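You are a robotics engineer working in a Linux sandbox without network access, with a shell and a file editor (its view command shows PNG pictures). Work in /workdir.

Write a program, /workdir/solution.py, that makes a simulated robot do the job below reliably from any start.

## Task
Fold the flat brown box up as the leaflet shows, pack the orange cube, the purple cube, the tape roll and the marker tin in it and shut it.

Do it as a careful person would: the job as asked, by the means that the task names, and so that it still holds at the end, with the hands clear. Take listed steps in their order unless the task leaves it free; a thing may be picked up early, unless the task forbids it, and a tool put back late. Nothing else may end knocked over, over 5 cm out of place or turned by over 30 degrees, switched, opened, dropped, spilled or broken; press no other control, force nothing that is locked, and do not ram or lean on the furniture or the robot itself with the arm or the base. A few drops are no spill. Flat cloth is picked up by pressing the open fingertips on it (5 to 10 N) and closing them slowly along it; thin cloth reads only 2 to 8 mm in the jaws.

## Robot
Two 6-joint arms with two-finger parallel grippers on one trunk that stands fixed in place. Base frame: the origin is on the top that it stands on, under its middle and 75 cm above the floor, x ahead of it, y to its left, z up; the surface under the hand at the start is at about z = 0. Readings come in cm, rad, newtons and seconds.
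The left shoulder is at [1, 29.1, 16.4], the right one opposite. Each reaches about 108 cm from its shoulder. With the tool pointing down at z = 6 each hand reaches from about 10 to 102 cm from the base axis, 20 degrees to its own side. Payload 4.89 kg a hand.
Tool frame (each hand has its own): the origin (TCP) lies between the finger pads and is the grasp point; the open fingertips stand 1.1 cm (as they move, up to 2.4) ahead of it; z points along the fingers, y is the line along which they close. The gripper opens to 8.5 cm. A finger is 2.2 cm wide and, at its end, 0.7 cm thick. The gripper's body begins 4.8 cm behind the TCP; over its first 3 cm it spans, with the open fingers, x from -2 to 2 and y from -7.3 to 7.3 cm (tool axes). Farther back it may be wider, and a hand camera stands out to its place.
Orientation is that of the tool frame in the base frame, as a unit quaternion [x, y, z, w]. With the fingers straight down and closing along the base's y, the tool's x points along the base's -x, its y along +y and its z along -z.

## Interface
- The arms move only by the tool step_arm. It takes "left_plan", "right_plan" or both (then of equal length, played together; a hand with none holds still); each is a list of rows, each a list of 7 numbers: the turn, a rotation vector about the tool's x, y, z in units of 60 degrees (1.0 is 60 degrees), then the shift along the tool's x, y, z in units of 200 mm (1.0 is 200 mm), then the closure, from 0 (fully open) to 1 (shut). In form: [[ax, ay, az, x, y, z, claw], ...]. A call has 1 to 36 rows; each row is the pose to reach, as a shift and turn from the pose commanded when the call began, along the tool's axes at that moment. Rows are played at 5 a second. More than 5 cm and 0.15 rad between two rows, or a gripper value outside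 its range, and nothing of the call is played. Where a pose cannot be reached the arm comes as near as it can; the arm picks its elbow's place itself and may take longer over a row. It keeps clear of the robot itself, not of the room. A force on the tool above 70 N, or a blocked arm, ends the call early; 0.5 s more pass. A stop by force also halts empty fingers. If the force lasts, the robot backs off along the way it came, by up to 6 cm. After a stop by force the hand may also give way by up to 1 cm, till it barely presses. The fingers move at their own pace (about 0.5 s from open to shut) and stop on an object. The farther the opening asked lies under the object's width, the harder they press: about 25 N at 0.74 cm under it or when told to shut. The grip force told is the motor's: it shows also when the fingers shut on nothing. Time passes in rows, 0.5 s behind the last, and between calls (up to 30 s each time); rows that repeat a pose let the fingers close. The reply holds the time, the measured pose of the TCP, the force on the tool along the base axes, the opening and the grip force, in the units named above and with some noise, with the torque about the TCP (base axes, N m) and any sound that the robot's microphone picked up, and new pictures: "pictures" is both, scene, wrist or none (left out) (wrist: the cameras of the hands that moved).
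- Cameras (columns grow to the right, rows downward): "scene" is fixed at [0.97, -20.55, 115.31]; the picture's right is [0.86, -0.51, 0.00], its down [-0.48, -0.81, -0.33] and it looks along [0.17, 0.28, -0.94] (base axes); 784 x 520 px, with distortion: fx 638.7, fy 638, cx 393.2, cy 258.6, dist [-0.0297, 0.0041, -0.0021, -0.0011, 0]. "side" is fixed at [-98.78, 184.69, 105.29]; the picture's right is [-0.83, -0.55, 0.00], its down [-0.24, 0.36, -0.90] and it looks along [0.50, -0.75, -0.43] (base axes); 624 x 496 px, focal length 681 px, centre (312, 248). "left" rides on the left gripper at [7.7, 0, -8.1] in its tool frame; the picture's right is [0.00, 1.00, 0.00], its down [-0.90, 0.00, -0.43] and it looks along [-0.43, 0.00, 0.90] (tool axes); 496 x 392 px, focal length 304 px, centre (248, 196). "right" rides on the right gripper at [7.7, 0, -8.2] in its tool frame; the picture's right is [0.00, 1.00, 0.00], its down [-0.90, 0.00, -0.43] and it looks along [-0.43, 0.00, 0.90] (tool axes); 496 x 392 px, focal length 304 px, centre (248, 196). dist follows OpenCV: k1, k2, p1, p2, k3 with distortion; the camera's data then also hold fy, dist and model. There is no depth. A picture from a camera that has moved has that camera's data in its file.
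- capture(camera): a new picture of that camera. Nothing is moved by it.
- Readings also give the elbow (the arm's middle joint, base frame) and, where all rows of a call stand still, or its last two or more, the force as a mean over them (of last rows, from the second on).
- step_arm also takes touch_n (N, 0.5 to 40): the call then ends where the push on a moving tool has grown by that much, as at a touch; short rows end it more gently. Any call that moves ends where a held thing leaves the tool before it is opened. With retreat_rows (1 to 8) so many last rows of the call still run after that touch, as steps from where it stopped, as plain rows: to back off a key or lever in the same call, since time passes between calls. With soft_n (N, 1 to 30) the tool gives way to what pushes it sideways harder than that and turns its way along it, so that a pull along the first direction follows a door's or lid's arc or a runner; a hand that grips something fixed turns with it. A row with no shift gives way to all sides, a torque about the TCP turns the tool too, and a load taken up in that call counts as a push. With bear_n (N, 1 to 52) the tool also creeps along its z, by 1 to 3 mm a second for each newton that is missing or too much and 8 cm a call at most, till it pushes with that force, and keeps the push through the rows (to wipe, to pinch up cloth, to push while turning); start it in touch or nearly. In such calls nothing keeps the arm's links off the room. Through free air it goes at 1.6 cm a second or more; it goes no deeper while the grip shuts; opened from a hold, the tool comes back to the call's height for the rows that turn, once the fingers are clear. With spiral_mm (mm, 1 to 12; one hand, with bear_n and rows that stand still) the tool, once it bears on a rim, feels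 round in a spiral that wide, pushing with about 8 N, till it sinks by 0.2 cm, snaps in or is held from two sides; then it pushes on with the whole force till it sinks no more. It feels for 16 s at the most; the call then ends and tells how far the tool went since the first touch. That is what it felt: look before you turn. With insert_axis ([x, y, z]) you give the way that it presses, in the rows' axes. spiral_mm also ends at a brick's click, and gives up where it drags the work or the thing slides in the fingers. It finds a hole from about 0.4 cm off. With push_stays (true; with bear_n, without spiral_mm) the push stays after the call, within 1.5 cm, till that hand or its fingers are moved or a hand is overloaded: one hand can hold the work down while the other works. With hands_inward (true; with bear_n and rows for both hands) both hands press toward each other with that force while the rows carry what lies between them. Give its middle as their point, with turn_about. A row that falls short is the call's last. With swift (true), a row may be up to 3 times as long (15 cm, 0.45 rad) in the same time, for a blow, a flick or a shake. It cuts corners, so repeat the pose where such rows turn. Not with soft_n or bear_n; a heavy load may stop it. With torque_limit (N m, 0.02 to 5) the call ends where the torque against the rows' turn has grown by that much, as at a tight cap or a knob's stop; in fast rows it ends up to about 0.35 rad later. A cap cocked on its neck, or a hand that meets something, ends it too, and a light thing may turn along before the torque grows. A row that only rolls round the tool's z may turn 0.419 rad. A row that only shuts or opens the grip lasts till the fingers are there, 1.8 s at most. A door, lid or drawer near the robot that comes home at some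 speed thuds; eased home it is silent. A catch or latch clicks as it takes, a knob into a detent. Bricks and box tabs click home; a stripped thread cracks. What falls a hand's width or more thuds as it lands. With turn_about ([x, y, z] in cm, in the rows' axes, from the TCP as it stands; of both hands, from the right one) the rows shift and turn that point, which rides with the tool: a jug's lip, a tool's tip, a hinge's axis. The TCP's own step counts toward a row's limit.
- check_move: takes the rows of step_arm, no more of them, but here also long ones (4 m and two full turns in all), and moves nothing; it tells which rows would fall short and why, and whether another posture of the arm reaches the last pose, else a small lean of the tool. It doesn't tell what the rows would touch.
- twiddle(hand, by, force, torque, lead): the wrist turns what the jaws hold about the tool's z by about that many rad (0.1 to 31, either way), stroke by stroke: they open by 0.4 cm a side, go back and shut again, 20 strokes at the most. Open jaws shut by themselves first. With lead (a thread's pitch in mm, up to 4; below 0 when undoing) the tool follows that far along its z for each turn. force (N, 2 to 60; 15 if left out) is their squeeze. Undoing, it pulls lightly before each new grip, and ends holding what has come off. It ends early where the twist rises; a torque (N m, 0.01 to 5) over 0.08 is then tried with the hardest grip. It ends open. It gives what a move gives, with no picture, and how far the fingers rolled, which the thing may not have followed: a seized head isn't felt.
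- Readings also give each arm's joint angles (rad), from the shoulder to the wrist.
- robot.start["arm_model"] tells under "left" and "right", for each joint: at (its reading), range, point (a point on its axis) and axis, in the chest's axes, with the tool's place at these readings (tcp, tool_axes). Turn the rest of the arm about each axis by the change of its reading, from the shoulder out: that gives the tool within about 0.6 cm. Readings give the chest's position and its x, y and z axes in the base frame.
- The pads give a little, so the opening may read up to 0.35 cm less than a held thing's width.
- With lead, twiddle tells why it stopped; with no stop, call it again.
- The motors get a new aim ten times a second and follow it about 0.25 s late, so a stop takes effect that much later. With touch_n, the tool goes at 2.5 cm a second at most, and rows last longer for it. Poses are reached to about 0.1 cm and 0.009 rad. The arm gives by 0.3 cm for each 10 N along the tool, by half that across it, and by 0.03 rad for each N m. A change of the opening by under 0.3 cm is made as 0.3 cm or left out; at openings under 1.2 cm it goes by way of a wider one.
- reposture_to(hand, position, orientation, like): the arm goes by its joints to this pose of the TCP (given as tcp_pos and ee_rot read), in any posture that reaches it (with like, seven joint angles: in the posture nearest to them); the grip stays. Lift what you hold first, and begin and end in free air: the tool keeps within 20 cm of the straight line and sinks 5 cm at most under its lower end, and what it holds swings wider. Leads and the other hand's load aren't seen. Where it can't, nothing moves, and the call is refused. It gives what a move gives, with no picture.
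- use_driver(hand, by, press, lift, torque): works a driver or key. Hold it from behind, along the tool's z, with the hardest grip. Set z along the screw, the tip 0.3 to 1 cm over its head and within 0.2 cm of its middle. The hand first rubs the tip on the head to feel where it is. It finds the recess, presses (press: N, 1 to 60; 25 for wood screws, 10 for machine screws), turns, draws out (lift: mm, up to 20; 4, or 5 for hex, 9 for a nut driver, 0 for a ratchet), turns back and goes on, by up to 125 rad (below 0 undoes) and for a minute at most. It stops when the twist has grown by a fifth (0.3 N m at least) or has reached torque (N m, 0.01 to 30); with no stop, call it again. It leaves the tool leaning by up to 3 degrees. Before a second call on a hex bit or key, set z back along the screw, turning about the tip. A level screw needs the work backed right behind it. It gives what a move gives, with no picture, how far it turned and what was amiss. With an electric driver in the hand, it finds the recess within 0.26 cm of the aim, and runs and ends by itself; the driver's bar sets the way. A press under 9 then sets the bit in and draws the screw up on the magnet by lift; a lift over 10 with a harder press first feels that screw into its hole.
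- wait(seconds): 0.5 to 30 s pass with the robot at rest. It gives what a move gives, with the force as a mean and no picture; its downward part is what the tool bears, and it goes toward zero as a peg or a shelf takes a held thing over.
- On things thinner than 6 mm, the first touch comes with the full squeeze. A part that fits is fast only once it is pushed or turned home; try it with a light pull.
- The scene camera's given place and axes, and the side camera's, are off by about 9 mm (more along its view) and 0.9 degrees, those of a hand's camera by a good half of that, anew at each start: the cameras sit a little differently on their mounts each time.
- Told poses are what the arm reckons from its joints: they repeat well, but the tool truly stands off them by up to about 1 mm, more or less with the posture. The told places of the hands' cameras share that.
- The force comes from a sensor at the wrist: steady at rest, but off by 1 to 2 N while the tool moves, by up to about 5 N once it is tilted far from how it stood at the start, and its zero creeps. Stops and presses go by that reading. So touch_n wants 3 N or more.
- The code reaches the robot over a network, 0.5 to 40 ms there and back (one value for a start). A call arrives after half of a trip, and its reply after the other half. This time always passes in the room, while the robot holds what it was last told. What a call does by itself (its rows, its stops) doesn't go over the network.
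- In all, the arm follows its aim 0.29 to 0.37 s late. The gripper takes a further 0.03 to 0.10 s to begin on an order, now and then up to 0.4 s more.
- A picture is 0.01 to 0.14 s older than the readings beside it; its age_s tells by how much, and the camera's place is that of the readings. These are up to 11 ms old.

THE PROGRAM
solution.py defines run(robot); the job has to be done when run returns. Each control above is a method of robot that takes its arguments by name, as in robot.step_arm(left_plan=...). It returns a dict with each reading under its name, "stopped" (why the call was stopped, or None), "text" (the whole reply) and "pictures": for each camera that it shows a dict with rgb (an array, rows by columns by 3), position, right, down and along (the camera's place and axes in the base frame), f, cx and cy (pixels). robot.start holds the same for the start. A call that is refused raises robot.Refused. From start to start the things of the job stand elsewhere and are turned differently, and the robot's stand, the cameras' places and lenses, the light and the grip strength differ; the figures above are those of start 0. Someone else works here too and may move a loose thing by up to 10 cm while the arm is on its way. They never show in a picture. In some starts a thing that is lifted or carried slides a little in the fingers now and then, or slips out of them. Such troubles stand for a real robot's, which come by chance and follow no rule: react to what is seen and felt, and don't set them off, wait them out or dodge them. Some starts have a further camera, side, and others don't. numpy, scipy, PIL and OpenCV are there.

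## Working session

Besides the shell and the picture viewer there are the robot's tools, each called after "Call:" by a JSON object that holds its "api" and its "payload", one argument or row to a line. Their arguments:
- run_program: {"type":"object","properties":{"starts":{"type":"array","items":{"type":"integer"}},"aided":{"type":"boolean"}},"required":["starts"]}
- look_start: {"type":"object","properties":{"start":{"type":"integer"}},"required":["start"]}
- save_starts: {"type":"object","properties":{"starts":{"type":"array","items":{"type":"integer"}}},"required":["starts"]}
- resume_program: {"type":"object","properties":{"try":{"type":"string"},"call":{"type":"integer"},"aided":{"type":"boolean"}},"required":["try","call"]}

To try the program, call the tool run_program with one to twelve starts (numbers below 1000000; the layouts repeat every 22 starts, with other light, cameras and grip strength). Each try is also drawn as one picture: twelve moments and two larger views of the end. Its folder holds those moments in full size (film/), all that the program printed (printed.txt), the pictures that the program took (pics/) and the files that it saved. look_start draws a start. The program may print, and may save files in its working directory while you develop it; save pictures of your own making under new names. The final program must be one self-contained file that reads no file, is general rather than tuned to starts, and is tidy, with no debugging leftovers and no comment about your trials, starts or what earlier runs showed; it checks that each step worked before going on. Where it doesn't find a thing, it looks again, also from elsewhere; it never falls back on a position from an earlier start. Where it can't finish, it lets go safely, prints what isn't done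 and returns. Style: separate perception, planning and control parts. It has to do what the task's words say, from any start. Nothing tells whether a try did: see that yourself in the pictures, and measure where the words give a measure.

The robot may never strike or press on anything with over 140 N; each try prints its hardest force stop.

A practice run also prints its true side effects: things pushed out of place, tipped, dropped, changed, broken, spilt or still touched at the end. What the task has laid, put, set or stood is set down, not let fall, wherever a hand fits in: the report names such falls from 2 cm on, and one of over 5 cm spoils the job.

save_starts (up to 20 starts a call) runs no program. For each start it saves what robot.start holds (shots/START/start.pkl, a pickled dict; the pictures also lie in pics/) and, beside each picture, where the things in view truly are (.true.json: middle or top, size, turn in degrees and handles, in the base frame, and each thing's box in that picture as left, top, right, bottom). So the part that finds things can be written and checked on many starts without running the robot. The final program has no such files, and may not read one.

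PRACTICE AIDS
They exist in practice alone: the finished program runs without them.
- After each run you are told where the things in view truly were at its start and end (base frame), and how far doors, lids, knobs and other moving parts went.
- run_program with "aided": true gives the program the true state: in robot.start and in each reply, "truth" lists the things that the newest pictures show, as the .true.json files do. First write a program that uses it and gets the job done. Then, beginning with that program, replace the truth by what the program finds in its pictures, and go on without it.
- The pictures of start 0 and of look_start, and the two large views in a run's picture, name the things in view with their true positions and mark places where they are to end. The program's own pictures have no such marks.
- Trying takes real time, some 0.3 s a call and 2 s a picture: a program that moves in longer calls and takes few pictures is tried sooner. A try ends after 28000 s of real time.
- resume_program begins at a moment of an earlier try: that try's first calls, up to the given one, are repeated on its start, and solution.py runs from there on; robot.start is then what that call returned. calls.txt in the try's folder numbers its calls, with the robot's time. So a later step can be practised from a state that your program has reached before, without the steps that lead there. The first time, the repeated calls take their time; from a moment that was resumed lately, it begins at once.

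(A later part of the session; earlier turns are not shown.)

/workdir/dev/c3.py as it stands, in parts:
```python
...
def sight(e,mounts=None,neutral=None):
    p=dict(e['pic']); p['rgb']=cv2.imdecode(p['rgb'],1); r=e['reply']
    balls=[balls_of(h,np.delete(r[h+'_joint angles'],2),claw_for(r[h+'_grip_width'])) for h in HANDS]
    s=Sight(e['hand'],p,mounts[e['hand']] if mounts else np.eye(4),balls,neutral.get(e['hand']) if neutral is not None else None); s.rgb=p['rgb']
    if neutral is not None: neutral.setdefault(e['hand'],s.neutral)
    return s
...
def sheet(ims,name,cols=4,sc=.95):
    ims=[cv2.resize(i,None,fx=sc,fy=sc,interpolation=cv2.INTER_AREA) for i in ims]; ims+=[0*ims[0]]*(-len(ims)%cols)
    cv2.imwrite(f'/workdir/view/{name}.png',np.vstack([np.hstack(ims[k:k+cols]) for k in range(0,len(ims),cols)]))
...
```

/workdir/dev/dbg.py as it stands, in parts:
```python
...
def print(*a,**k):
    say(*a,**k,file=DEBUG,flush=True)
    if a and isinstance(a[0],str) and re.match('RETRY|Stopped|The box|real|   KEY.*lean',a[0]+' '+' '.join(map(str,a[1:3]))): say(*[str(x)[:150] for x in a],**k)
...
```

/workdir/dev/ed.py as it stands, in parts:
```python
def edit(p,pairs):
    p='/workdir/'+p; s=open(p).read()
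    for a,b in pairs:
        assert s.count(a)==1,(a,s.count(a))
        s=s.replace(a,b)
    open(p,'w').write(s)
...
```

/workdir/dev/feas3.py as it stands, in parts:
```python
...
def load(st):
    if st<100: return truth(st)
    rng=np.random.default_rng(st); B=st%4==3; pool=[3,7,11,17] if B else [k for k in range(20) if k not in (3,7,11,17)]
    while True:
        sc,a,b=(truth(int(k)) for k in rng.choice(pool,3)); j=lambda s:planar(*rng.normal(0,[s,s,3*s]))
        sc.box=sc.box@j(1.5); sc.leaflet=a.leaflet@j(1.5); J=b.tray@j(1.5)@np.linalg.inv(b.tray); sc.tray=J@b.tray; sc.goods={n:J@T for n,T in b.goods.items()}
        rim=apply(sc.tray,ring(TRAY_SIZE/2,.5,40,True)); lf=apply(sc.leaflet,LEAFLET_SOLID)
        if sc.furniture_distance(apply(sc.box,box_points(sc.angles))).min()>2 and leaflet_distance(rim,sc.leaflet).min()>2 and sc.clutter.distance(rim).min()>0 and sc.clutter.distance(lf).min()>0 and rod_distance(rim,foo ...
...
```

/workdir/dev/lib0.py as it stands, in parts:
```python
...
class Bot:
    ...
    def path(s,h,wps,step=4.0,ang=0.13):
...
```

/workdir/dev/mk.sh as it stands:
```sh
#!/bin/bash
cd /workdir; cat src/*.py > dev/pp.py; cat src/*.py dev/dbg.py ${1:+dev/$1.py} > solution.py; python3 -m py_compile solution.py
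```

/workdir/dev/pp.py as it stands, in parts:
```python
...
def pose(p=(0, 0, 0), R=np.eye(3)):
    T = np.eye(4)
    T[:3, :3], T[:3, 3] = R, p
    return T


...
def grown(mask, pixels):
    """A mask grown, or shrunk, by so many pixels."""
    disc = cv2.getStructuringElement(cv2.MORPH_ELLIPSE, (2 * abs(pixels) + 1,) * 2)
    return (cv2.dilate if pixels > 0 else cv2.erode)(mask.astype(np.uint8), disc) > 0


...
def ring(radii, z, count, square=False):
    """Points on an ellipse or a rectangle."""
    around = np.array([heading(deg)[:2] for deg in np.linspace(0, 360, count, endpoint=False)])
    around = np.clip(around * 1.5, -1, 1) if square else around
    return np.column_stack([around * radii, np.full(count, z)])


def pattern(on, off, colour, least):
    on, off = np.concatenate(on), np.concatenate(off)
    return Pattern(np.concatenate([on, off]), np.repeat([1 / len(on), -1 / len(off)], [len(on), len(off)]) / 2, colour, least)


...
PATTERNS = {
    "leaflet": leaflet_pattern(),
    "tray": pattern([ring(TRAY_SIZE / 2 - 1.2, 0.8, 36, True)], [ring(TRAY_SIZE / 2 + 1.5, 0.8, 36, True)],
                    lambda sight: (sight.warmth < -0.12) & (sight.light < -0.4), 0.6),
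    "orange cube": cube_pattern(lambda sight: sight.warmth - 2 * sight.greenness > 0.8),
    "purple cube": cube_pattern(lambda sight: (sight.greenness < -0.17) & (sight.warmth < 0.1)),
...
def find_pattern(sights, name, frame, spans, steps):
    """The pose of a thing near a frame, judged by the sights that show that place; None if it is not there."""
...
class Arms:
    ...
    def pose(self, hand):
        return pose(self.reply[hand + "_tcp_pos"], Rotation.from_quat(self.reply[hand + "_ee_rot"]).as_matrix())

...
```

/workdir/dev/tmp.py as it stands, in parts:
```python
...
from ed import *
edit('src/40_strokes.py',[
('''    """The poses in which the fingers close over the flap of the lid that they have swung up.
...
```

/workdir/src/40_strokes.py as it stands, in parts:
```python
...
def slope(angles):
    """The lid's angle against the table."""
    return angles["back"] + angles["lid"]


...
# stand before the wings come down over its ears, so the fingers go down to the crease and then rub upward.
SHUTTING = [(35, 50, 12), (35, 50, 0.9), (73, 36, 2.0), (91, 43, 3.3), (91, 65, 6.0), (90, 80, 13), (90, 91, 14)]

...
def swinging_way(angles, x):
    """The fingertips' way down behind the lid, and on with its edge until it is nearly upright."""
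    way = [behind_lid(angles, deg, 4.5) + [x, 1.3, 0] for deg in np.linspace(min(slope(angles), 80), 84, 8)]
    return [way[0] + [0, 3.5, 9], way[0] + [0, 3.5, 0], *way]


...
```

```bash
cd /workdir && sed -n 290,520p src/60_folder.py; cat dev/dbg.py; head -60 runs/092_start8/debug.txt
```

```text
    def roll_inner(self, plan):
        """Pushes the inner wall over the ears, pinches it to the front wall and presses its tabs home."""
        arms, hand, helper, x, R = self.arms, plan.hand, other(plan.hand), plan.offset, plan.work[0][:3, :3]
        clicks = arms.clicks
        self.pin(helper, plan.helps[0])
        self.trace(hand, [(x, -17, 7.5)], R, step=2.0)
        arc = [(x, -10.2 + 3.4 * sin - 0.5 * cos, 5.6 + 3.0 * cos + 0.3 * sin) for cos, sin, _ in map(heading, range(15, 96, 10))]
        self.trace(hand, [(x, -12, 8), (x, -10.7, 8.4), *arc], R)
        self.eyes.check(self.scene, 'arc', hand)
        inside, wide = int(np.sign(R[1, 1])), claw_for(5.0)
        self.trace(hand, [(x, -6.2, 6.3)] * 8, R, np.linspace(1, wide, 8), inside)
        self.trace(hand, [(x, -5.6, 4.0), (x, -5.6, 2.0)], R, wide, inside, step=0.4)
        self.eyes.check(self.scene, 'down', hand)
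        pinch = lambda widths: self.trace(hand, [(x, -10.1 + max(w, 0.95) / 2, 2.0) for w in widths], R,
                                          [claw_for(w) for w in widths], step=0.2, settle=3)
        pinch((3.5, 2.5, 1.8))
        self.eyes.check(self.scene, 'pinch', hand)
        self.release(helper)
        for width in (1.3, 1.0, 0.7, 0.0):
            pinch((width,))
        self.eyes.check(self.scene, 'pinched', hand)
        self.scene.angles.update(front=90, rim=90, inner=90)
        self.latch(hand, shifted(plan.helps[1], [0, 0.2, 0.3]), clicks + 2)
        arms.grip(hand, claw_for(3.0))
        arms.withdraw(hand, 9 * Z)

    def latch(self, pincher, keys, clicks):
        """Presses on the rim while the pinch is eased and renewed, until the tabs have clicked and the rim is level."""
        arms, hand = self.arms, other(pincher)
        self.reach(hand, self.scene.box @ keys[0])
        for _ in range(3):
            self.pin(hand, keys, 46.0)
            for width in (1.3, 1.0, 0.0) * 3:
                arms.grip(pincher, claw_for(width))
            self.eyes.check(self.scene, 'ratchet', hand)
            astray = max(RIM_Y - self.tip(hand)[1], 0.0)
            self.release(hand)
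            if arms.clicks >= clicks and astray < 0.3:
                return
            keys = shifted(keys, 0.4 * astray * Y)

    def ride(self, plan):
        """Bears on the lid's far edge with the inside of the rear finger and so swings the lid up.
        Returns the hand's orientation without the lean that the ride adds."""
        arms, hand, box = self.arms, plan.hand, self.scene.box
        points, leans = riding_way(self.scene.angles)
        R = turn(X, leans[0]) @ plan.work[0][:3, :3]
        poses = np.array([box @ riding_pose(R, point + plan.offset * X, lean) for point, lean in zip(points, leans)])
        self.pin(other(hand), plan.helps[0])
        arms.follow(hand, [box @ plan.work[1]], step=2.0, settle=1)
        if not arms.feel(hand, -0.7 * Z):
            droop = np.interp(apply(box, points[0])[0], [TABLE_REAR - 20, TABLE_REAR - 9], [1.0, -0.05])
            arms.shift(hand, -droop * Z)
        arms.shift(hand, self.direction(-2.0 * Y), step=0.5, settle=1)
        t=arms.feel(hand, self.direction(-1.6 * Y), 5.0); print('   bears',t,box[:3,:3].T@(arms.aim[hand]-poses[0])[:3,3])
        found = (arms.aim[hand] - poses[0])[:3, 3] + self.direction(-0.05 * Y)
        self.eyes.check(self.scene, 'on', hand)
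        fading = np.clip(np.linspace(1.5, -1.5, len(poses)), 0, 1)[:, None]
        arms.follow(hand, shifted(poses, fading * found), step=1.5, settle=2)
        self.eyes.check(self.scene, 'ridden', hand)
        return R

    def take_lid(self, hand, poses):
        """Squeezes the flap to the upright lid, which folds it, and takes hold of both."""
        arms = self.arms
        for goal, (*_, width) in zip(poses, SQUEEZING):
            arms.follow(hand, [self.scene.box @ goal], claw_for(width), step=0.4, settle=2)
            if arms.width(hand) > width + 0.7:
                raise Failed("the flap does not fold between the fingers")
        for _ in range(3):
            arms.grip(hand, 1.0)
            print('   grip', arms.width(hand), arms.squeeze(hand))
            if arms.squeeze(hand) > 10:
                break
            arms.grip(hand, claw_for(1.3))
        self.check_lid(hand)

    def check_lid(self, holder):
        if not 0.45 < self.arms.width(holder) < 1.6:
            raise Failed("the lid is not between the fingers")

    def grip_height(self, hand, R, x):
        """How far above its usual place the hand holds the lid. A lid that a raised back wall bears gives way
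        as the fingers slide down it, so it is pushed on until the wall lies on the table."""
        if not stands_up(self.scene.angles):
            return 0.0
        usual = self.scene.box @ raising_pose(R, x, 0)
        self.arms.follow(hand, [shifted(usual, -0.5 * Z)], step=0.2, touch_n=12.0)
        print('   height', (self.arms.pose(hand) - usual)[:3, 3], self.arms.force(hand))
        return (self.arms.pose(hand) - usual)[2, 3] + 0.1

    def raise_back(self, hand, R, x, higher):
        """Stands the back wall up by the held lid and keeps it there while its crease sets."""
        arms, squeeze = self.arms, self.arms.squeeze(hand)
        poses = shifted([self.scene.box @ raising_pose(R, x, back, squeeze) for back in range(4, 83, 6)], higher * Z)
        arms.follow(hand, poses, step=0.3)
        arms.wait(8.0)
        self.eyes.check(self.scene, 'back up', hand)
        arms.follow(hand, poses[-4:-3], step=0.7)

    def fold_back_and_wings(self, plan):
        """Takes hold of the lid, stands the back wall up by it, and holds it while the other hand folds its wings."""
        arms, scene, hand = self.arms, self.scene, plan.hand
        R = self.ride(plan)
        try:
            arms.press(other(hand), 25.0)
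            self.take_lid(hand, squeezing_poses(R, plan.offset, scene.angles))
            higher = self.grip_height(hand, R, plan.offset)
            self.raise_back(hand, R, plan.offset, higher)
            hold = shifted(plan.work[-1], higher * HELD_AXES @ Z)
            arms.follow(hand, [scene.box @ hold], step=0.7, settle=1)
            scene.angles.update(HELD)
            self.release(other(hand))
            self.eyes.check(self.scene, 'held', hand)
            for _ in range(4):
                self.check_lid(hand)
                strokes = [wing_stroke(name, scene.angles, hand, hold) for name in self.unfolded(WINGS)]
                if strokes:
                    self.fold_wing(self.make_room(lambda: strokes, (hand, hold)))
        finally:
            scene.angles.update(LET_GO)
            arms.follow(hand, [arms.aim[hand]] * 4, [claw_for(width) for width in (2.0, 3.5, 5.0, 7.0)], settle=3)
            arms.withdraw(hand, 7 * Z)

    def fold_wing(self, plan):
        """Folds a wing of the held lid. The push twists the lid in its grip and pries that open,
        so the holding hand turns against it by as much as its opening tells."""
        arms, holder, name, keys = self.arms, plan.hand, plan.stroke.name, plan.helps[0]
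        hand, sign, R = other(holder), SIGN[name.split()[0]], keys[0][:3, :3]
        print('wing', name, round(plan.room, 1), round(plan.score, 1), 't', round(self.arms.reply['time_s']))
        held, width, peak = arms.aim[holder], arms.width(holder), PEAKS["wing"]
        point, pivot, twist = lambda deg: wing_point(sign, R, deg), arms.tip(holder), 0.0
        self.reach(hand, self.scene.box @ keys[0])
        self.check_lid(holder)
        self.trace(hand, [point(-25)], R, step=1.5, settle=3)
        zero, stages, up = arms.force(hand), (-25, 10, 22, 33, 44, 56, 72, 90, peak), self.direction(HELD_AXES @ Z)
        for start, end in zip(stages, stages[1:]):
            shares = np.minimum(np.arange(1, (end - start) // 6 + 4) / ((end - start) // 6 + 1), 1)
            pried = np.degrees(np.clip(arms.width(holder) - width, 0, 0.7) / 2.2)
            wanted = (pried + 4.0) * np.interp(end, [0, 30, 56, 90], [0, 1, 1, 0])
            arms.play(hand, [(self.scene.box @ at_tip(point(start + share * (end - start)), R), 1.0) for share in shares],
                      [(hinge(pivot, up, sign * (twist + share * (wanted - twist))) @ held, 1.0) for share in shares])
            twist = wanted
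            print('      ', end, round(twist, 1), arms.width(holder), np.linalg.norm(arms.force(hand) - zero).round(1), end='')
        arms.follow(holder, [held], step=0.5, settle=1)
        t=arms.feel(hand, self.direction(HELD_AXES @ [-0.3 * sign, 0.6, 0]), 3.5); print('   deeper',t,arms.width(holder))
        arms.wait(5.0)
        resists = np.linalg.norm(arms.force(hand) - zero) > 2.4
        print('   wing push', np.linalg.norm(arms.force(hand) - zero).round(1)); self.eyes.check(self.scene, 'wing', hand)
        self.scene.angles[name] = 86 * resists
        way_back = np.array([*map(point, range(peak - 15, 70, -15)), point(75) + [3 * sign, -3, 2]])
        self.trace(hand, way_back + (not resists) * 2.5 * HELD_AXES @ Z, R, step=1.5)

    def shut(self, plan):
        """Pushes the lid up and over from behind, and presses it in."""
        arms, hand, x, R = self.arms, plan.hand, plan.offset, plan.work[0][:3, :3]
        way = lambda stages: [shutting_point(R, x, *stage) for a, b in zip(stages, stages[1:]) for stage in np.linspace(a, b, 5)]
        arms.follow(other(hand), [self.scene.box @ plan.helps[0][1]], step=1.5)
        for points in (swinging_way(self.scene.angles, x) + way(SHUTTING[:2]), way(SHUTTING[1:3]), way(SHUTTING[2:4]), way(SHUTTING[3:5]), way(SHUTTING[4:])):
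            if self.trace(hand, points, R, touch_n=15.0):
                raise Failed("the lid is caught")
            self.eyes.check(self.scene, 'push', hand)
        arms.feel(hand, -0.9 * Z, 5.0)
        arms.wait(6.0)
        self.eyes.check(self.scene, 'shut', hand)
        arms.withdraw(hand, 7 * Z)
        arms.withdraw(other(hand), self.direction([0, -2, 7]))


# ======================================================================================
# Control: the packing
# ======================================================================================
class Packer(Bench):
    """Carries the goods into the box."""

    def take(self, plan):
        """Takes a good up where it is seen from just above."""
        arms, scene, hand, name = self.arms, self.scene, plan.hand, plan.stroke.name
        width, planned = GOODS[name].width, scene.goods[name]
        self.bring(hand, plan.offset[0], claw_for(width + 2.5), scene.box @ plan.work)
        if not self.eyes.find_good([self.eyes.look(hand)], name, planned, 1.5) or gap(planned, scene.goods[name])[1] > 0.3:
            raise Failed(f"the {name} is no longer where it was seen")
        grasp = scene.goods[name] @ np.linalg.inv(planned) @ plan.offset[1]
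        arms.follow(hand, [shifted(grasp, 4.5 * Z)], step=1.5)
        if arms.follow(hand, [grasp], step=0.45, settle=1, touch_n=8.0):
            raise Failed(f"the fingers do not pass the {name}")
        arms.grip(hand, 1.0)
        print('   took', name, arms.width(hand), arms.squeeze(hand), arms.force(hand))
        if abs(arms.width(hand) - width) > 0.7:
            arms.grip(hand, claw_for(width + 2.5))
            raise Failed(f"the {name} is not between the fingers")
        scene.forget(name)
        arms.carrying[hand] = True
        arms.shift(hand, 9 * Z, step=1.5)

    def put(self, plan):
        """Sets the held good down in the box."""
        arms, scene, hand, name = self.arms, self.scene, plan.hand, plan.stroke.name
        width = GOODS[name].width
        self.bring(hand, scene.box @ plan.work[0], 1.0)
        if not self.eyes.confirm_box([hand]):
            self.inspect()
            self.bring(hand, scene.box @ plan.work[0], 1.0)
        if abs(arms.width(hand) - width) > 0.7:
            raise Failed(f"the {name} slipped out of the fingers")
        arms.follow(hand, [scene.box @ shifted(plan.work[1], 2.0 * Z)], step=1.5, settle=1)
        arms.feel(hand, -2.6 * Z, 4.0, 0.2)
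        print('   put', name, self.tip(hand), arms.width(hand), arms.force(hand))
        arms.carrying[hand] = False
        arms.grip(hand, claw_for(width + 1.2))
        spot = planar(*arms.tip(hand)[:2], 0)
        arms.withdraw(hand, 9 * Z)
        if not self.eyes.find_good([self.eyes.look(hand)], name, spot, 5):
            raise Failed(f"the {name} is not where it was set down")

    def search(self, name, near):
        """Looks for a good near a pose, then in the box and on the tray, then all over the table."""
        self.scene.forget(name)
        wide = [planar(x, y, 0) for y in (0, -30, 30, -60, 60) for x in (15, 42)]
        for k, place in enumerate([near, self.scene.box, self.scene.tray, near, *wide]):
            with suppress(Failed):
                hand = self.view(apply(place, ring(11.0, 2.0, 12)), (28, 36), elsewhere=k == 3)
                if self.eyes.find_good([self.eyes.look(hand)], name, place, 20):
                    return
        raise Failed(f"the {name} is nowhere to be seen")

    def count_goods(self):
        """Makes sure that all goods lie in the box."""
        sight = self.eyes.look(self.view(apply(self.scene.box, ring(9.0, 2.0, 12, True)), (28, 36)))
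        for name in [name for name in GOODS if not self.eyes.find_good([sight], name, self.scene.box, 11)]:
            self.search(name, self.scene.box)


# ---- development harness ----
import pickle,time
np.set_printoptions(precision=2,suppress=True,linewidth=200)
say=print; DEBUG=open('debug.txt','w')
def print(*a,**k):
    say(*a,**k,file=DEBUG,flush=True)
    if a and isinstance(a[0],str) and re.match('RETRY|Stopped|The box|real|   KEY.*lean',a[0]+' '+' '.join(map(str,a[1:3]))): say(*[str(x)[:150] for x in a],**k)
NAMES={'front wall':'front','wall top':'rim','inner wall':'inner','back wall':'back','lid flap':'flap','right lid wing':'right wing','left lid wing':'left wing'}
def short(n): return n.replace('right ','R').replace('left ','L').replace('front ear','FE').replace('back ear','BE')
class Spy:
    def __init__(s,robot): s.r=robot; s.start=robot.start; s.Refused=robot.Refused; s.last=None; s.n=0; s.keys=set(robot.start)
    def __getattr__(s,name):
        def call(**k):
            r=getattr(s.r,name)(**k); s.n+=1; s.last=r
            if 'left_tcp_pos' in r: CALLS.append((s.n,name,{a:b for a,b in k.items() if 'plan' not in a},{a:b for a,b in r.items() if a not in('pictures','text','truth','arm_model')}))
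            for key in r:
                if key not in s.keys and not re.search('taken|stops so far|mean force|still pressing|joints allow|truth|stopped|picture',key): print('   KEY',s.n,key,r[key])
            for line in r['text'].split('\n'):
                if re.search('click|thud|sound|heard|crack',line): print('   SOUND',s.n,line[:200])
            return r
        return call
LOG=[]; LAST={}; CALLS=[]
def report(eyes,tag):
    seen={}; sc=eyes.scene
    for t in eyes.robot.last.get('truth') or []:
        n=t['name']
        if n=='flat brown box' and sc.box is not None:
            d=np.linalg.inv(planar(*t['centre'][:2],t['yaw']))@sc.box; seen['err']=(round(float(d[0,3]),1),round(float(d[1,3]),1),round(float(yaw_of(d))),t['tilt'])
        elif n.startswith('flat brown') and 'now' in t: seen[short(NAMES.get(n[15:],n[15:]))]=t['now']
    ch={k:v for k,v in seen.items() if type(v)==tuple or abs(v-LAST.get(k,0))>1.5}; LAST.update(ch)
    if ch: print('      T',tag,' '.join(f'{k}={v}' for k,v in sorted(ch.items())))
def spied(name):
    f=getattr(Eyes,name)
    def g(s,*a,**k):
        out=f(s,*a,**k); sc=s.scene
        if name=='look':
            p=dict(s.robot.last['pictures'][a[0]]); p['rgb']=cv2.imencode('.jpg',p['rgb'],[cv2.IMWRITE_JPEG_QUALITY,97,cv2.IMWRITE_JPEG_SAMPLING_FACTOR,cv2.IMWRITE_JPEG_SAMPLING_FACTOR_444])[1]
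            import sys; LOG.append(dict(tag=sys._getframe(1).f_code.co_name,call=s.robot.n,hand=a[0],pic=p,truth=s.robot.last.get('truth'),box=sc.box,angles=dict(sc.angles),leaflet=sc.leaflet,tray=sc.tray,goods=dict(sc.goods),packed=dict(sc.packed),mounts=dict(s.mounts),neutral=dict(s.neutral),clutter=sc.clutter.distances<0,carrying=dict(s.arms.carrying),reply={k:v for k,v in s.arms.reply.items() if k not in('pictures','text','truth','arm_model')},claw=dict(s.arms.claw)))
        else:
            if name!='confirm_box' or not out: print('     =',name,out,'call',s.robot.n,'log',len(LOG)-1,sc.box is not None and (sc.box[:2,3].round(1).tolist(),round(yaw_of(sc.box))))
            report(s,name)
        return out
    setattr(Eyes,name,g)
for _n in ('look','find_box','confirm_box','find_furniture'): spied(_n)
def check(s,sc,tag='',h=None):
    box=sc.box; print('  ',tag,apply(np.linalg.inv(box),s.arms.tip(h)).round(1),'F',(box[:3,:3].T@s.arms.force(h)).round(1),'w',s.arms.width(h),'call',s.robot.n)
    if 'truth' in s.robot.start and tag in CHECKS: s.look(h); report(s,tag)
CHECKS=('ratchet','ridden','back up','held','wing','shut','on','push')
Eyes.check=check
_run=run
def run(robot):
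    t0=time.time()
    try: _run(Spy(robot))
    finally: pickle.dump(LOG,open('log.pkl','wb')); pickle.dump(CALLS,open('calls.pkl','wb')); print('real',time.time()-t0)
plan shut left 1.5 1.3 off -2 z [-0.  -0.2 -1. ] t 1094
   confirm 1.0 0.89 120.0 0.23 0.1
      T confirm_box Lside=89.2 Lwing=87.1 RFE=89.6 Rside=89.3 err=(-0.1, 0.0, 0, 0) flap=104.2 front=89.4 inner=89.1 lid=29.8 rim=90.1
RETRY the lid is caught
   view left 0.77 0
   fit 1.0 0.92 142.0 {'back': 10, 'lid': 27}
     = find_box True call 474 log 2 ([29.0, -12.2], 15)
      T find_box LBE=84.0 RBE=84.2 back=10.6 err=(-0.1, -0.2, 0, 0)
plan shut left 1.5 1.3 off 2 z [-0.  -0.2 -1. ] t 1122
   confirm 0.98 0.86 55.5 0.21 0.0
      T confirm_box Rwing=87.3 err=(-0.2, -0.0, 0, 0) lid=25.3
RETRY the lid is caught
   view left 0.78 0
   fit 1.0 0.92 155.0 {'back': 8, 'lid': 28}
     = find_box True call 485 log 5 ([29.1, -12.4], 15)
      T find_box err=(-0.0, -0.2, 1, 0)
plan shut left 1.5 1.3 off 2 z [-0.  -0.2 -1. ] t 1155
   confirm 1.0 0.86 55.5 0.22 0.0
      T confirm_box err=(-0.2, 0.0, 1, 0)
RETRY the lid is caught
   view left 0.78 0
   fit 1.0 0.92 154.5 {'back': 8, 'lid': 28}
     = find_box True call 496 log 8 ([29.2, -12.5], 14)
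      T find_box err=(-0.1, -0.1, 0, 0)
plan shut left 1.5 1.3 off 2 z [-0.  -0.2 -1. ] t 1187
   confirm 0.99 0.87 57.0 0.2 0.0
      T confirm_box err=(-0.2, 0.0, 0, 0)
RETRY the lid is caught
   view left 0.78 0
   fit 1.0 0.92 153.5 {'back': 8, 'lid': 28}
     = find_box True call 507 log 11 ([29.2, -12.6], 14)
      T find_box err=(0.0, -0.1, 0, 0)
real 142.44012880325317
```

```bash
cd /workdir && cat dev/ed.py && python3 - <<'E'
import sys; sys.path.insert(0,'dev')
from ed import edit
edit('src/40_strokes.py',[
("SHUTTING = [(35, 50, 12), (35, 50, 0.9), (73, 36, 2.0), (91, 43, 3.3), (91, 65, 6.0), (90, 80, 13), (90, 91, 14)]",
 "SHUTTING = [(55, 35, 14), (55, 35, 1.3), (73, 36, 3.2), (91, 43, 4.5), (91, 65, 6.5), (90, 80, 13), (90, 91, 14)]"),
("np.linspace(min(slope(angles), 80), 84, 8)","np.linspace(min(slope(angles), 89), 90, 8)")])
E
cat dev/c3.py dev/lg.py dev/res.py; cat dev/t_shut.py dev/t_tin.py; grep -n "push\|shut" runs/088_start8/debug.txt runs/089_start8/debug.txt runs/091_start8/debug.txt | head -70
```

```text
def edit(p,pairs):
    p='/workdir/'+p; s=open(p).read()
    for a,b in pairs:
        assert s.count(a)==1,(a,s.count(a))
        s=s.replace(a,b)
    open(p,'w').write(s)
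def between(p,a,b,new):
    p='/workdir/'+p; s=open(p).read(); assert s.count(a)==1,(a,s.count(a)); i=s.index(a); j=s.index(b,i+1) if b else len(s)
    open(p,'w').write(s[:i]+new+s[j:])
import sys,time; sys.path.insert(0,'/workdir/dev')
from pl import *
from pp import *
np.set_printoptions(precision=2,suppress=True,linewidth=220)
def sight(e,mounts=None,neutral=None):
    p=dict(e['pic']); p['rgb']=cv2.imdecode(p['rgb'],1); r=e['reply']
    balls=[balls_of(h,np.delete(r[h+'_joint angles'],2),claw_for(r[h+'_grip_width'])) for h in HANDS]
    s=Sight(e['hand'],p,mounts[e['hand']] if mounts else np.eye(4),balls,neutral.get(e['hand']) if neutral is not None else None); s.rgb=p['rgb']
    if neutral is not None: neutral.setdefault(e['hand'],s.neutral)
    return s
def xyz(T): return np.array([*T[:2,3],yaw_of(T)])
def err(T,G,period=360): d=np.linalg.inv(G)@T; return np.array([*d[:2,3],wrap(yaw_of(d),period)])
def draw(o,fit,txt=''):
    s=o.sight; im=np.clip(s.rgb[...,::-1]*min(2,235/np.percentile(s.rgb,99)),0,255).astype('u1').copy(); im[o.evidence==0]=im[o.evidence==0]//2+np.array([40,0,0],'u1')
    c=o.evidence>0; im[c&~grown(c,-1)]=(255,255,0)
    if fit is not None:
        slabs=[apply(fit.box@panel_frame(n,fit.angles),SLABS[n]) for n in PANELS]; P,_,_,m,_=rim_misfits(o,slabs)
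        for p,d in zip(s.pixels(s.local(P)),m): cv2.circle(im,tuple(p.round().astype(int).tolist()),1,(0,255,0) if abs(d)<.35 else (0,0,255),-1)
    cv2.putText(im,txt,(4,14),0,0.5,(0,255,255),1); return im
def sheet(ims,name,cols=4,sc=.95):
    ims=[cv2.resize(i,None,fx=sc,fy=sc,interpolation=cv2.INTER_AREA) for i in ims]; ims+=[0*ims[0]]*(-len(ims)%cols)
    cv2.imwrite(f'/workdir/view/{name}.png',np.vstack([np.hstack(ims[k:k+cols]) for k in range(0,len(ims),cols)]))
FLAT=dict.fromkeys(PANELS,0.0)
if __name__=='__main__':
  for r in sys.argv[1:] or RUNS:
    L=load(r); N={}; es=[e for e in L if e['tag']=='survey']
    if not es: continue
    t=time.time(); S=[sight(e,None,N) for e in es]; g=L[len(es)]; t1=time.time()
    lf,m=find_pattern(S,'leaflet',planar(42,0,0),(24,42,45),(1.5,1.5,5)); t2=time.time()
    tr,mt=find_pattern(S,'tray',planar(28,0,0),(30,85,90),(2,2,9)); t3=time.time()
    print(r,len(S),'leaflet',err(lf,g['leaflet']),round(m,2),'tray',xyz(tr),xyz(g['tray']) if g['tray'] is not None else None,round(mt,2),np.diff([t,t1,t2,t3]))
    for n in GOODS:
        T,m=find_pattern(S,n,tr,(16,16,45*('cube' in n)),(.6,.6,10)); print('   ',n,err(T,g['goods'][n],90) if n in g['goods'] else xyz(T),round(m,2),end='')
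    t4=time.time(); O=[card_outline(s,lf) for s in S]; C=box_candidates(O,FLAT,planar(25,0,0),(26,50,180),4); t5=time.time()
    F=[fit_box(O,c,FLAT,{}) for c in C]; f=max(F,key=lambda f:f.overlap); t6=time.time(); f2=fit_box(O,f.box,FLAT,{},loose_mounts=True)
    print('\n    box',[round(k.overlap,2) for k in F],err(f.box,g['box']),round(f.agreement,2),'calib',err(f2.box,g['box']),round(f2.agreement,2),round(f2.overlap,3),np.diff([t3,t4,t5,t6]),flush=True)
    for s in S: s.pose=s.pose@f2.mounts[s.hand]
    sheet([draw(o,f2) for o in O],'a')
import pickle,sys,cv2,numpy as np
# lg.py run  -> list ; lg.py run out cols scale idx...
L=pickle.load(open(f'/workdir/runs/{sys.argv[1]}/log.pkl','rb'))
if len(sys.argv)==2: print(' '.join(f"{i}:{e['tag'].replace(' ','_')}/{e['hand'][0]}" for i,e in enumerate(L))); sys.exit()
cols,sc=int(sys.argv[3]),float(sys.argv[4]); ims=[]
for i in map(int,sys.argv[5:]):
    e=L[i]; im=cv2.imdecode(e['pic']['rgb'],1)[...,::-1].copy(); im=cv2.resize(im,(int(496*sc),int(392*sc)),interpolation=cv2.INTER_CUBIC if sc>1 else cv2.INTER_AREA)
    im=np.clip(im.astype(float)*min(2.0,235/np.percentile(im,99)),0,255).astype(np.uint8)
    cv2.putText(im,f"{i} {e['tag']} {e['hand']}",(4,14),0,0.5,(0,255,255),1); ims.append(im)
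ims+=[0*ims[0]]*(-len(ims)%cols)
cv2.imwrite(f'/workdir/view/{sys.argv[2]}.png',np.vstack([np.hstack(ims[k:k+cols]) for k in range(0,len(ims),cols)]))
import sys,pickle,base64,zlib,numpy as np
# res.py RUN IDX [SCRIPT] -> dev/state.py: restores the scene of that log entry and runs the remaining steps (or SCRIPT's go(job))
L=pickle.load(open(f'/workdir/runs/{sys.argv[1]}/log.pkl','rb')); e=L[int(sys.argv[2])]
st={k:e[k] for k in ('box','angles','leaflet','tray','goods','packed','mounts','neutral','clutter','claw','carrying')}
blob=base64.b64encode(zlib.compress(pickle.dumps(st))).decode()
extra=open(f'/workdir/dev/{sys.argv[3]}.py').read() if len(sys.argv)>3 else '''
def go(job):
    for step in (job.fold_body,job.fold_lid,job.pack,job.close):
        step()
    say('done')
'''
open('/workdir/dev/state.py','w').write(f'''
import base64,zlib
ST=pickle.loads(zlib.decompress(base64.b64decode("{blob}")))
{extra}
def _run(robot):
    robot.start={{**robot.start,**robot.wait(seconds=0.5)}}; robot.n+={e['call']}
    arms=Arms(robot); scene=Scene(ST['box'],{{**Scene().angles,**ST['angles']}},ST['leaflet'],ST['tray'],Clutter(ST['clutter'],9.0),ST['goods'],ST['packed'])
    eyes=Eyes(robot,arms,scene); eyes.mounts,eyes.neutral=ST['mounts'],ST['neutral']; arms.claw.update(ST['claw']); arms.carrying.update(ST['carrying'])
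    job=Job(arms,scene,eyes)
    try: go(job)
    except Failed as error:
        say('FAILED',error)
        with suppress(Failed): job.back_off()
''')
print('resume at call',e['call'],e['tag'])
def go(job):
    job.close(); say('done')
def go(job):
    arms,scene,eyes=job.arms,job.scene,job.eyes
    def truth(name):
        return next((t for t in arms.robot.last['truth'] if t['name']==name),None)
    def grab(name,p,yaw):
        best=None
        for hand in HANDS:
            picks=grasp_poses(name,[np.array(p)],yaw+np.arange(0,360,GOODS[name].period),0)
            rooms=np.minimum(arm_room(scene,hand,picks,0.2)[0].min(1),3)+np.minimum((scene.box_distance(gripper_balls(picks,0.25))-RADII[GRIPPER]).min((1,2)),1)+np.minimum((goods_distance(gripper_balls(picks,0.25),{k:scene.box@T for k,T in scene.packed.items() if k!=name})-RADII[GRIPPER]).min((1,2)),1)
            i=rooms.argmax()
            if best is None or rooms[i]>best[0]: best=(rooms[i],hand,picks[i])
        _,hand,pk=best
        job.bring(hand,pk[0],0.25); arms.follow(hand,[pk[1]],step=1.0,settle=1); arms.grip(hand,1.0); print('grab',name,arms.width(hand)); arms.shift(hand,9*Z,step=1.5)
        scene.forget(name); return hand
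    def looks(name,p,n):
        for k in range(n):
            hand=job.view(apply(planar(p[0]+(-6,7,0)[k],p[1]+(5,6,-8)[k],0),ring(11.0,2.0,12)),(28,36),elsewhere=k>0); s=eyes.look(hand)
            print('look',len(LOG)-1,truth(name),find_pattern([s],name,pose((p[0],p[1],0.0)),(20,20,0),(0.6,0.6,10)))
    for h in HANDS: arms.shift(h,6*Z)
    for name,spot,z in (('marker tin',(24,22),13),('tape roll',(14,14),13)):
        hand=grab(name,(scene.box@scene.packed[name])[:3,3],0)
        R=arms.pose(hand)[:3,:3]
        job.bring(hand,pose((*spot,z+2),upright(0 if hand=='left' else 90,14,30)),1.0); eyes.look(hand)
        arms.grip(hand,0.3); arms.wait(3)
        looks(name,(spot[0],spot[1]),3)
    job.close(); say('done')
runs/088_start8/debug.txt:1:plan shut left 1.7 1.5 off 2 z [-0.  -0.2 -1. ] t 1094
runs/088_start8/debug.txt:4:   push [ 2.1 14.   5.5] F [-1.  -0.5  1. ] w 0.0 call 470
runs/088_start8/debug.txt:5:      T push LBE=85.5 Lwing=87.1 RBE=85.6 back=42.1 err=(-0.0, 0.5, 1, 0) lid=57.7
runs/088_start8/debug.txt:6:   push [ 2.1 11.5  7.9] F [-0.4 -0.1 -0.3] w 0.0 call 472
runs/088_start8/debug.txt:7:      T push LBE=87.4 RBE=87.4 back=60.6 err=(-0.0, 0.5, 1, 0) lid=53.6
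runs/088_start8/debug.txt:8:   push [2.1 7.8 8.5] F [-0.8  0.6  0.3] w 0.0 call 474
runs/088_start8/debug.txt:9:      T push LBE=91.9 back=78.3 err=(0.0, 0.6, 1, 0) lid=58.0
runs/088_start8/debug.txt:10:   push [2.2 4.8 8. ] F [-0.4 -0.1  0.7] w 0.0 call 476
runs/088_start8/debug.txt:11:      T push LBE=89.2 RBE=89.2 back=84.6 err=(-0.0, 0.5, 1, 0) lid=70.1
runs/088_start8/debug.txt:12:   push [ 2.2 -5.3  5.6] F [-0.7 -0.5  0.9] w 0.0 call 478
runs/088_start8/debug.txt:13:      T push back=89.4 err=(-0.0, 0.5, 1, 0) lid=90.4
runs/088_start8/debug.txt:14:   shut [ 2.2 -5.3  5.6] F [-0.8 -1.   0.9] w 0.0 call 480
runs/088_start8/debug.txt:15:      T shut err=(-0.0, 0.5, 1, 0)
runs/088_start8/debug.txt:20:plan shut left 1.7 1.5 off 2 z [-0.  -0.2 -1. ] t 1141
runs/088_start8/debug.txt:23:   push [ 2.  14.1  5.5] F [-0.7 -0.8  0.6] w 0.0 call 492
runs/088_start8/debug.txt:24:      T push LBE=86.2 RBE=86.2 back=47.7 err=(-0.0, 0.0, 0, 0) lid=52.8
runs/088_start8/debug.txt:25:   push [ 2.  11.6  7.9] F [-0.4 -0.8 -0.2] w 0.0 call 494
runs/088_start8/debug.txt:26:      T push back=64.1 err=(-0.0, 0.1, 0, 0) lid=50.9
runs/088_start8/debug.txt:27:   push [2.  7.9 8.4] F [-0.3 -0.   0.4] w 0.0 call 496
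runs/088_start8/debug.txt:28:      T push LBE=88.8 RBE=88.8 back=78.9 err=(-0.0, 0.5, 0, 0) lid=58.4
runs/088_start8/debug.txt:29:   push [2.  5.  7.9] F [-1.4 -0.6  0.9] w 0.0 call 498
runs/088_start8/debug.txt:30:      T push back=84.7 err=(-0.0, 0.5, 0, 0) lid=70.6
runs/088_start8/debug.txt:31:   push [ 2.  -5.2  5.4] F [-0.5 -0.5  1.1] w 0.0 call 500
runs/088_start8/debug.txt:32:      T push back=90.2 err=(-0.0, 0.5, 0, 0) lid=90.4
runs/088_start8/debug.txt:33:   shut [ 2.  -5.2  5.4] F [-0.4 -0.9  1.1] w 0.0 call 502
runs/088_start8/debug.txt:34:      T shut err=(-0.0, 0.5, 0, 0)
runs/089_start8/debug.txt:1:plan shut left 1.7 1.5 off 2 z [-0.  -0.2 -1. ] t 1094
runs/089_start8/debug.txt:4:   push [ 2.1 14.   5.5] F [-1.  -0.4  1.4] w 0.0 call 470
runs/089_start8/debug.txt:5:      T push LBE=85.5 Lwing=87.1 RBE=85.6 back=42.2 err=(-0.0, 0.5, 1, 0) lid=57.8
runs/089_start8/debug.txt:6:   push [ 2.1 11.5  7.9] F [-0.2 -0.5 -0.3] w 0.0 call 472
runs/089_start8/debug.txt:7:      T push LBE=87.4 RBE=87.4 back=60.7 err=(-0.0, 0.5, 1, 0) lid=53.8
runs/089_start8/debug.txt:8:   push [2.1 7.7 8.6] F [-0.9  0.9  0.5] w 0.0 call 474
runs/089_start8/debug.txt:9:      T push LBE=92.0 back=78.5 err=(-0.0, 0.5, 1, 0) lid=58.0
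runs/089_start8/debug.txt:10:   push [2.1 4.9 8. ] F [-0.7 -0.3  0.7] w 0.0 call 476
runs/089_start8/debug.txt:11:      T push LBE=89.2 RBE=89.2 back=84.5 err=(-0.0, 0.5, 1, 0) lid=69.7
runs/089_start8/debug.txt:12:   push [ 2.2 -5.2  5.6] F [-0.4 -1.   1.4] w 0.0 call 478
runs/089_start8/debug.txt:13:      T push back=89.4 err=(-0.0, 0.5, 1, 0) lid=90.3
runs/089_start8/debug.txt:23:   shut [ 2.2 -5.3  4.9] F [-2.1  1.3 11.5] w 0.0 call 497
runs/089_start8/debug.txt:24:      T shut err=(-0.0, 0.5, 1, 0) lid=92.5
runs/091_start8/debug.txt:34:plan shut left 1.5 1.3 off -2 z [-0.  -0.2 -1. ] t 1154
runs/091_start8/debug.txt:42:plan shut left 1.5 1.3 off -2 z [-0.  -0.2 -1. ] t 1163
runs/091_start8/debug.txt:45:   push [-2.  14.1  4.6] F [-0.4  1.   3.1] w 0.0 call 506
runs/091_start8/debug.txt:46:      T push LBE=85.6 RBE=85.7 back=43.1 err=(-0.1, 0.2, 0, 0) lid=71.0
runs/091_start8/debug.txt:47:   push [-2.  12.   6.7] F [-0.5 -0.1 -1. ] w 0.0 call 508
runs/091_start8/debug.txt:48:      T push LBE=87.6 RBE=87.6 back=63.2 err=(-0.1, 0.2, 0, 0) lid=55.4
runs/091_start8/debug.txt:49:   push [-2.   8.7  7.5] F [-0.4  0.5  0.3] w 0.0 call 510
runs/091_start8/debug.txt:50:      T push back=80.5 err=(-0.1, 0.2, 0, 0) lid=59.3
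runs/091_start8/debug.txt:51:   push [-2.1  5.4  7.7] F [-1.1 -0.2  0.3] w 0.0 call 512
runs/091_start8/debug.txt:52:      T push LBE=89.2 RBE=89.2 back=84.9 err=(-0.1, 0.2, 0, 0) lid=71.6
runs/091_start8/debug.txt:53:   push [-2.  -5.1  5.5] F [-0.9 -1.   1.3] w 0.0 call 514
runs/091_start8/debug.txt:54:      T push back=89.8 err=(-0.1, 0.1, 0, 0) lid=90.4
runs/091_start8/debug.txt:55:   shut [-2.  -5.1  5. ] F [-0.8 -1.4  0.9] w 0.0 call 517
runs/091_start8/debug.txt:56:      T shut err=(-0.1, 0.1, 0, 0) lid=92.4
```

```bash
cd /workdir && python3 dev/lg.py 091_start8 out 3 1.0 1 2 3 5 6 7 && python3 - <<'E'
import pickle
L=pickle.load(open('/workdir/runs/091_start8/log.pkl','rb'))
for i in (1,2,3,5,6,7):
    print(i,[ (t['name'],t.get('centre'),t.get('tilt'),t.get('size')) for t in L[i]['truth'] if t['name'] in('marker tin','tape roll')])
E
```

```text
1 [('tape roll', [24.4, -9.0, 1.3], 0, [5.2, 4.9, 1.9]), ('marker tin', [21.7, 20.4, 1.5], 180, [4.9, 4.9, 2.9])]
2 [('tape roll', [24.4, -9.0, 1.3], 0, [5.2, 4.9, 1.9]), ('marker tin', [21.7, 20.4, 1.5], 180, [4.9, 4.9, 2.9])]
3 [('tape roll', [24.4, -9.0, 1.3], 0, [5.2, 4.9, 1.9]), ('marker tin', [21.7, 20.4, 1.5], 180, [4.9, 4.9, 2.9])]
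5 [('tape roll', [13.4, 13.8, 1.0], 0, [5.2, 4.9, 1.9]), ('marker tin', [21.7, 20.4, 1.5], 180, [4.9, 4.9, 2.9])]
6 [('tape roll', [13.4, 13.8, 1.0], 0, [5.2, 4.9, 1.9]), ('marker tin', [21.7, 20.4, 1.5], 180, [4.9, 4.9, 2.9])]
7 [('tape roll', [13.4, 13.8, 1.0], 0, [5.2, 4.9, 1.9]), ('marker tin', [21.7, 20.4, 1.5], 180, [4.9, 4.9, 2.9])]
```

View /workdir/view/out.png

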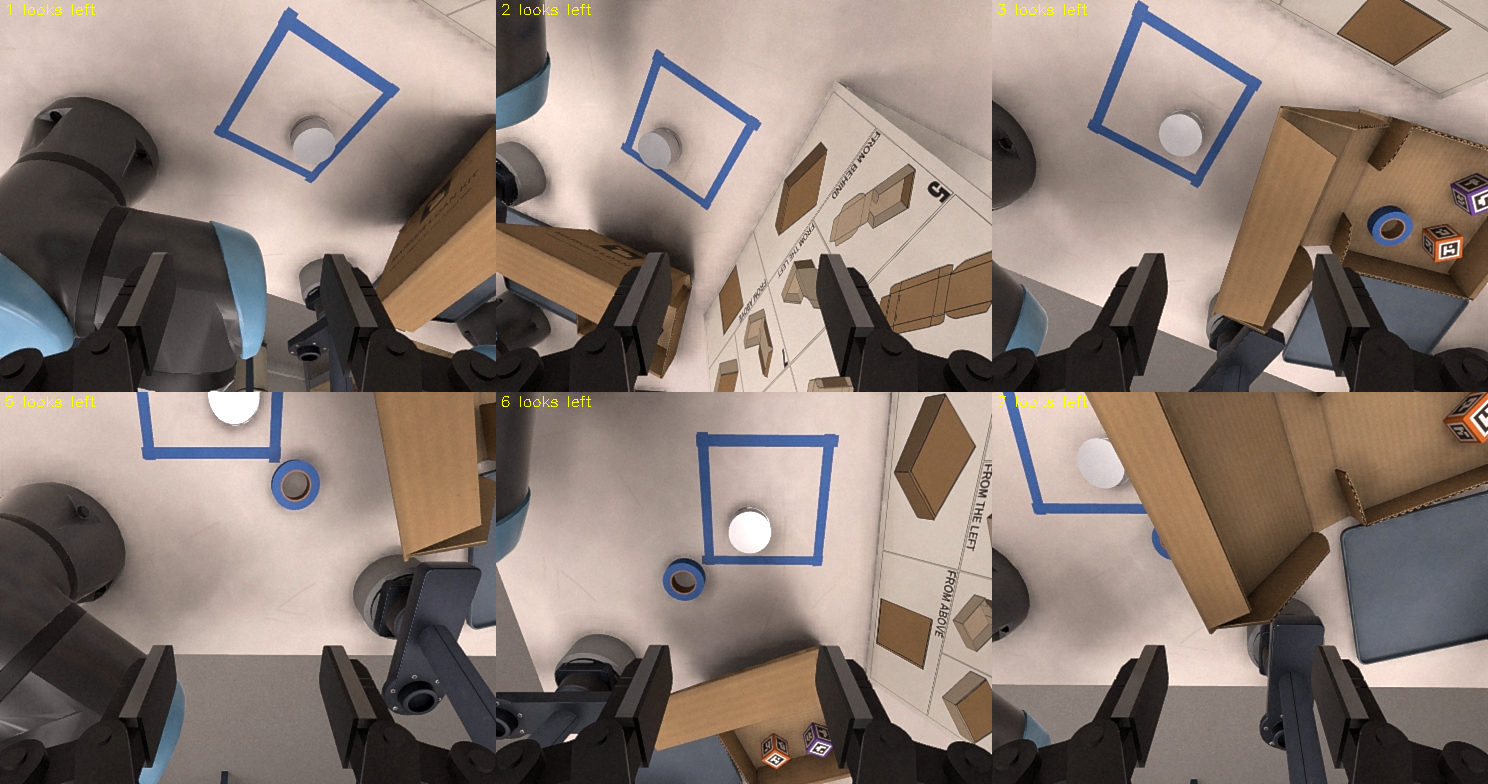

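```bash
cd /workdir && bash dev/mk.sh && cat dev/pl.py | head -20 && cat > dev/tin1.py <<'E'
import sys; sys.path.insert(0,'/workdir/dev')
from c3 import *
import pp,glob
pp.print=lambda *a,**k: SC.append(a[-1])
SC=[]
def edges(s,t):
    g=np.hypot(*np.gradient(s.light))+1.0*np.hypot(*np.gradient(s.warmth))
    return grown((g>t)&~grown(s.warmth<-0.6,2),1)
for t in (0.015,0.022,0.03):
    PATTERNS['rim%g'%t]=pattern([ring(2.45,2.9,24)],[ring(1.8,2.9,16),ring(1.0,2.9,8)],lambda s,t=t:edges(s,t),0.1)
L=load('091_start8'); ims=[]
for i in (1,2,3,5,6,7):
    e=L[i]; s=sight(e,e['mounts'],{k:v for k,v in e['neutral'].items() if v is not None}); out=[]
    for n in ['marker tin']+[k for k in PATTERNS if k.startswith('rim')]:
        T=find_pattern([s],n,pose((24,22,0.35)),(20,20,0),(0.6,0.6,10)); out.append((None if T is None else T[:2,3].round(1).tolist(),float(SC[-1])))
    print(i,out)
    im=s.rgb[...,::-1].copy(); im[edges(s,0.022)]=(0,0,255); ims.append(im)
sheet(ims,'a',3,1.0)
E
OMP_NUM_THREADS=1 python3 dev/tin1.py
```

```text
import sys,pickle,glob; sys.path.insert(0,'/workdir')
def load(run): return pickle.load(open(f'/workdir/runs/{run}/log.pkl','rb'))
RUNS=['068_start0','068_start7','068_start11','071_start1','071_start8','071_start15','071_start17','075_start0','075_start4','075_start11','075_start12']
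1 [(None, 0.62), ([21.7, 20.8], 0.71), ([21.7, 20.8], 0.96), ([21.8, 20.7], 0.88)]
2 [(None, 0.62), ([22.1, 20.8], 0.67), ([22.0, 20.8], 0.83), ([22.0, 20.7], 0.92)]
3 [(None, 0.62), ([21.8, 20.3], 0.88), ([21.8, 20.3], 1.0), ([21.8, 20.3], 1.0)]
5 [([19.6, 19.4], 0.64), ([8.5, 4.7], 0.65), ([8.6, 4.6], 0.49), ([19.8, 25.0], 0.49)]
6 [(None, 0.62), ([21.7, 20.4], 0.96), ([21.7, 20.4], 1.0), ([21.7, 20.4], 1.0)]
7 [(None, 0.62), ([21.7, 20.1], 0.83), ([21.6, 20.2], 0.96), ([21.6, 20.2], 0.96)]
```

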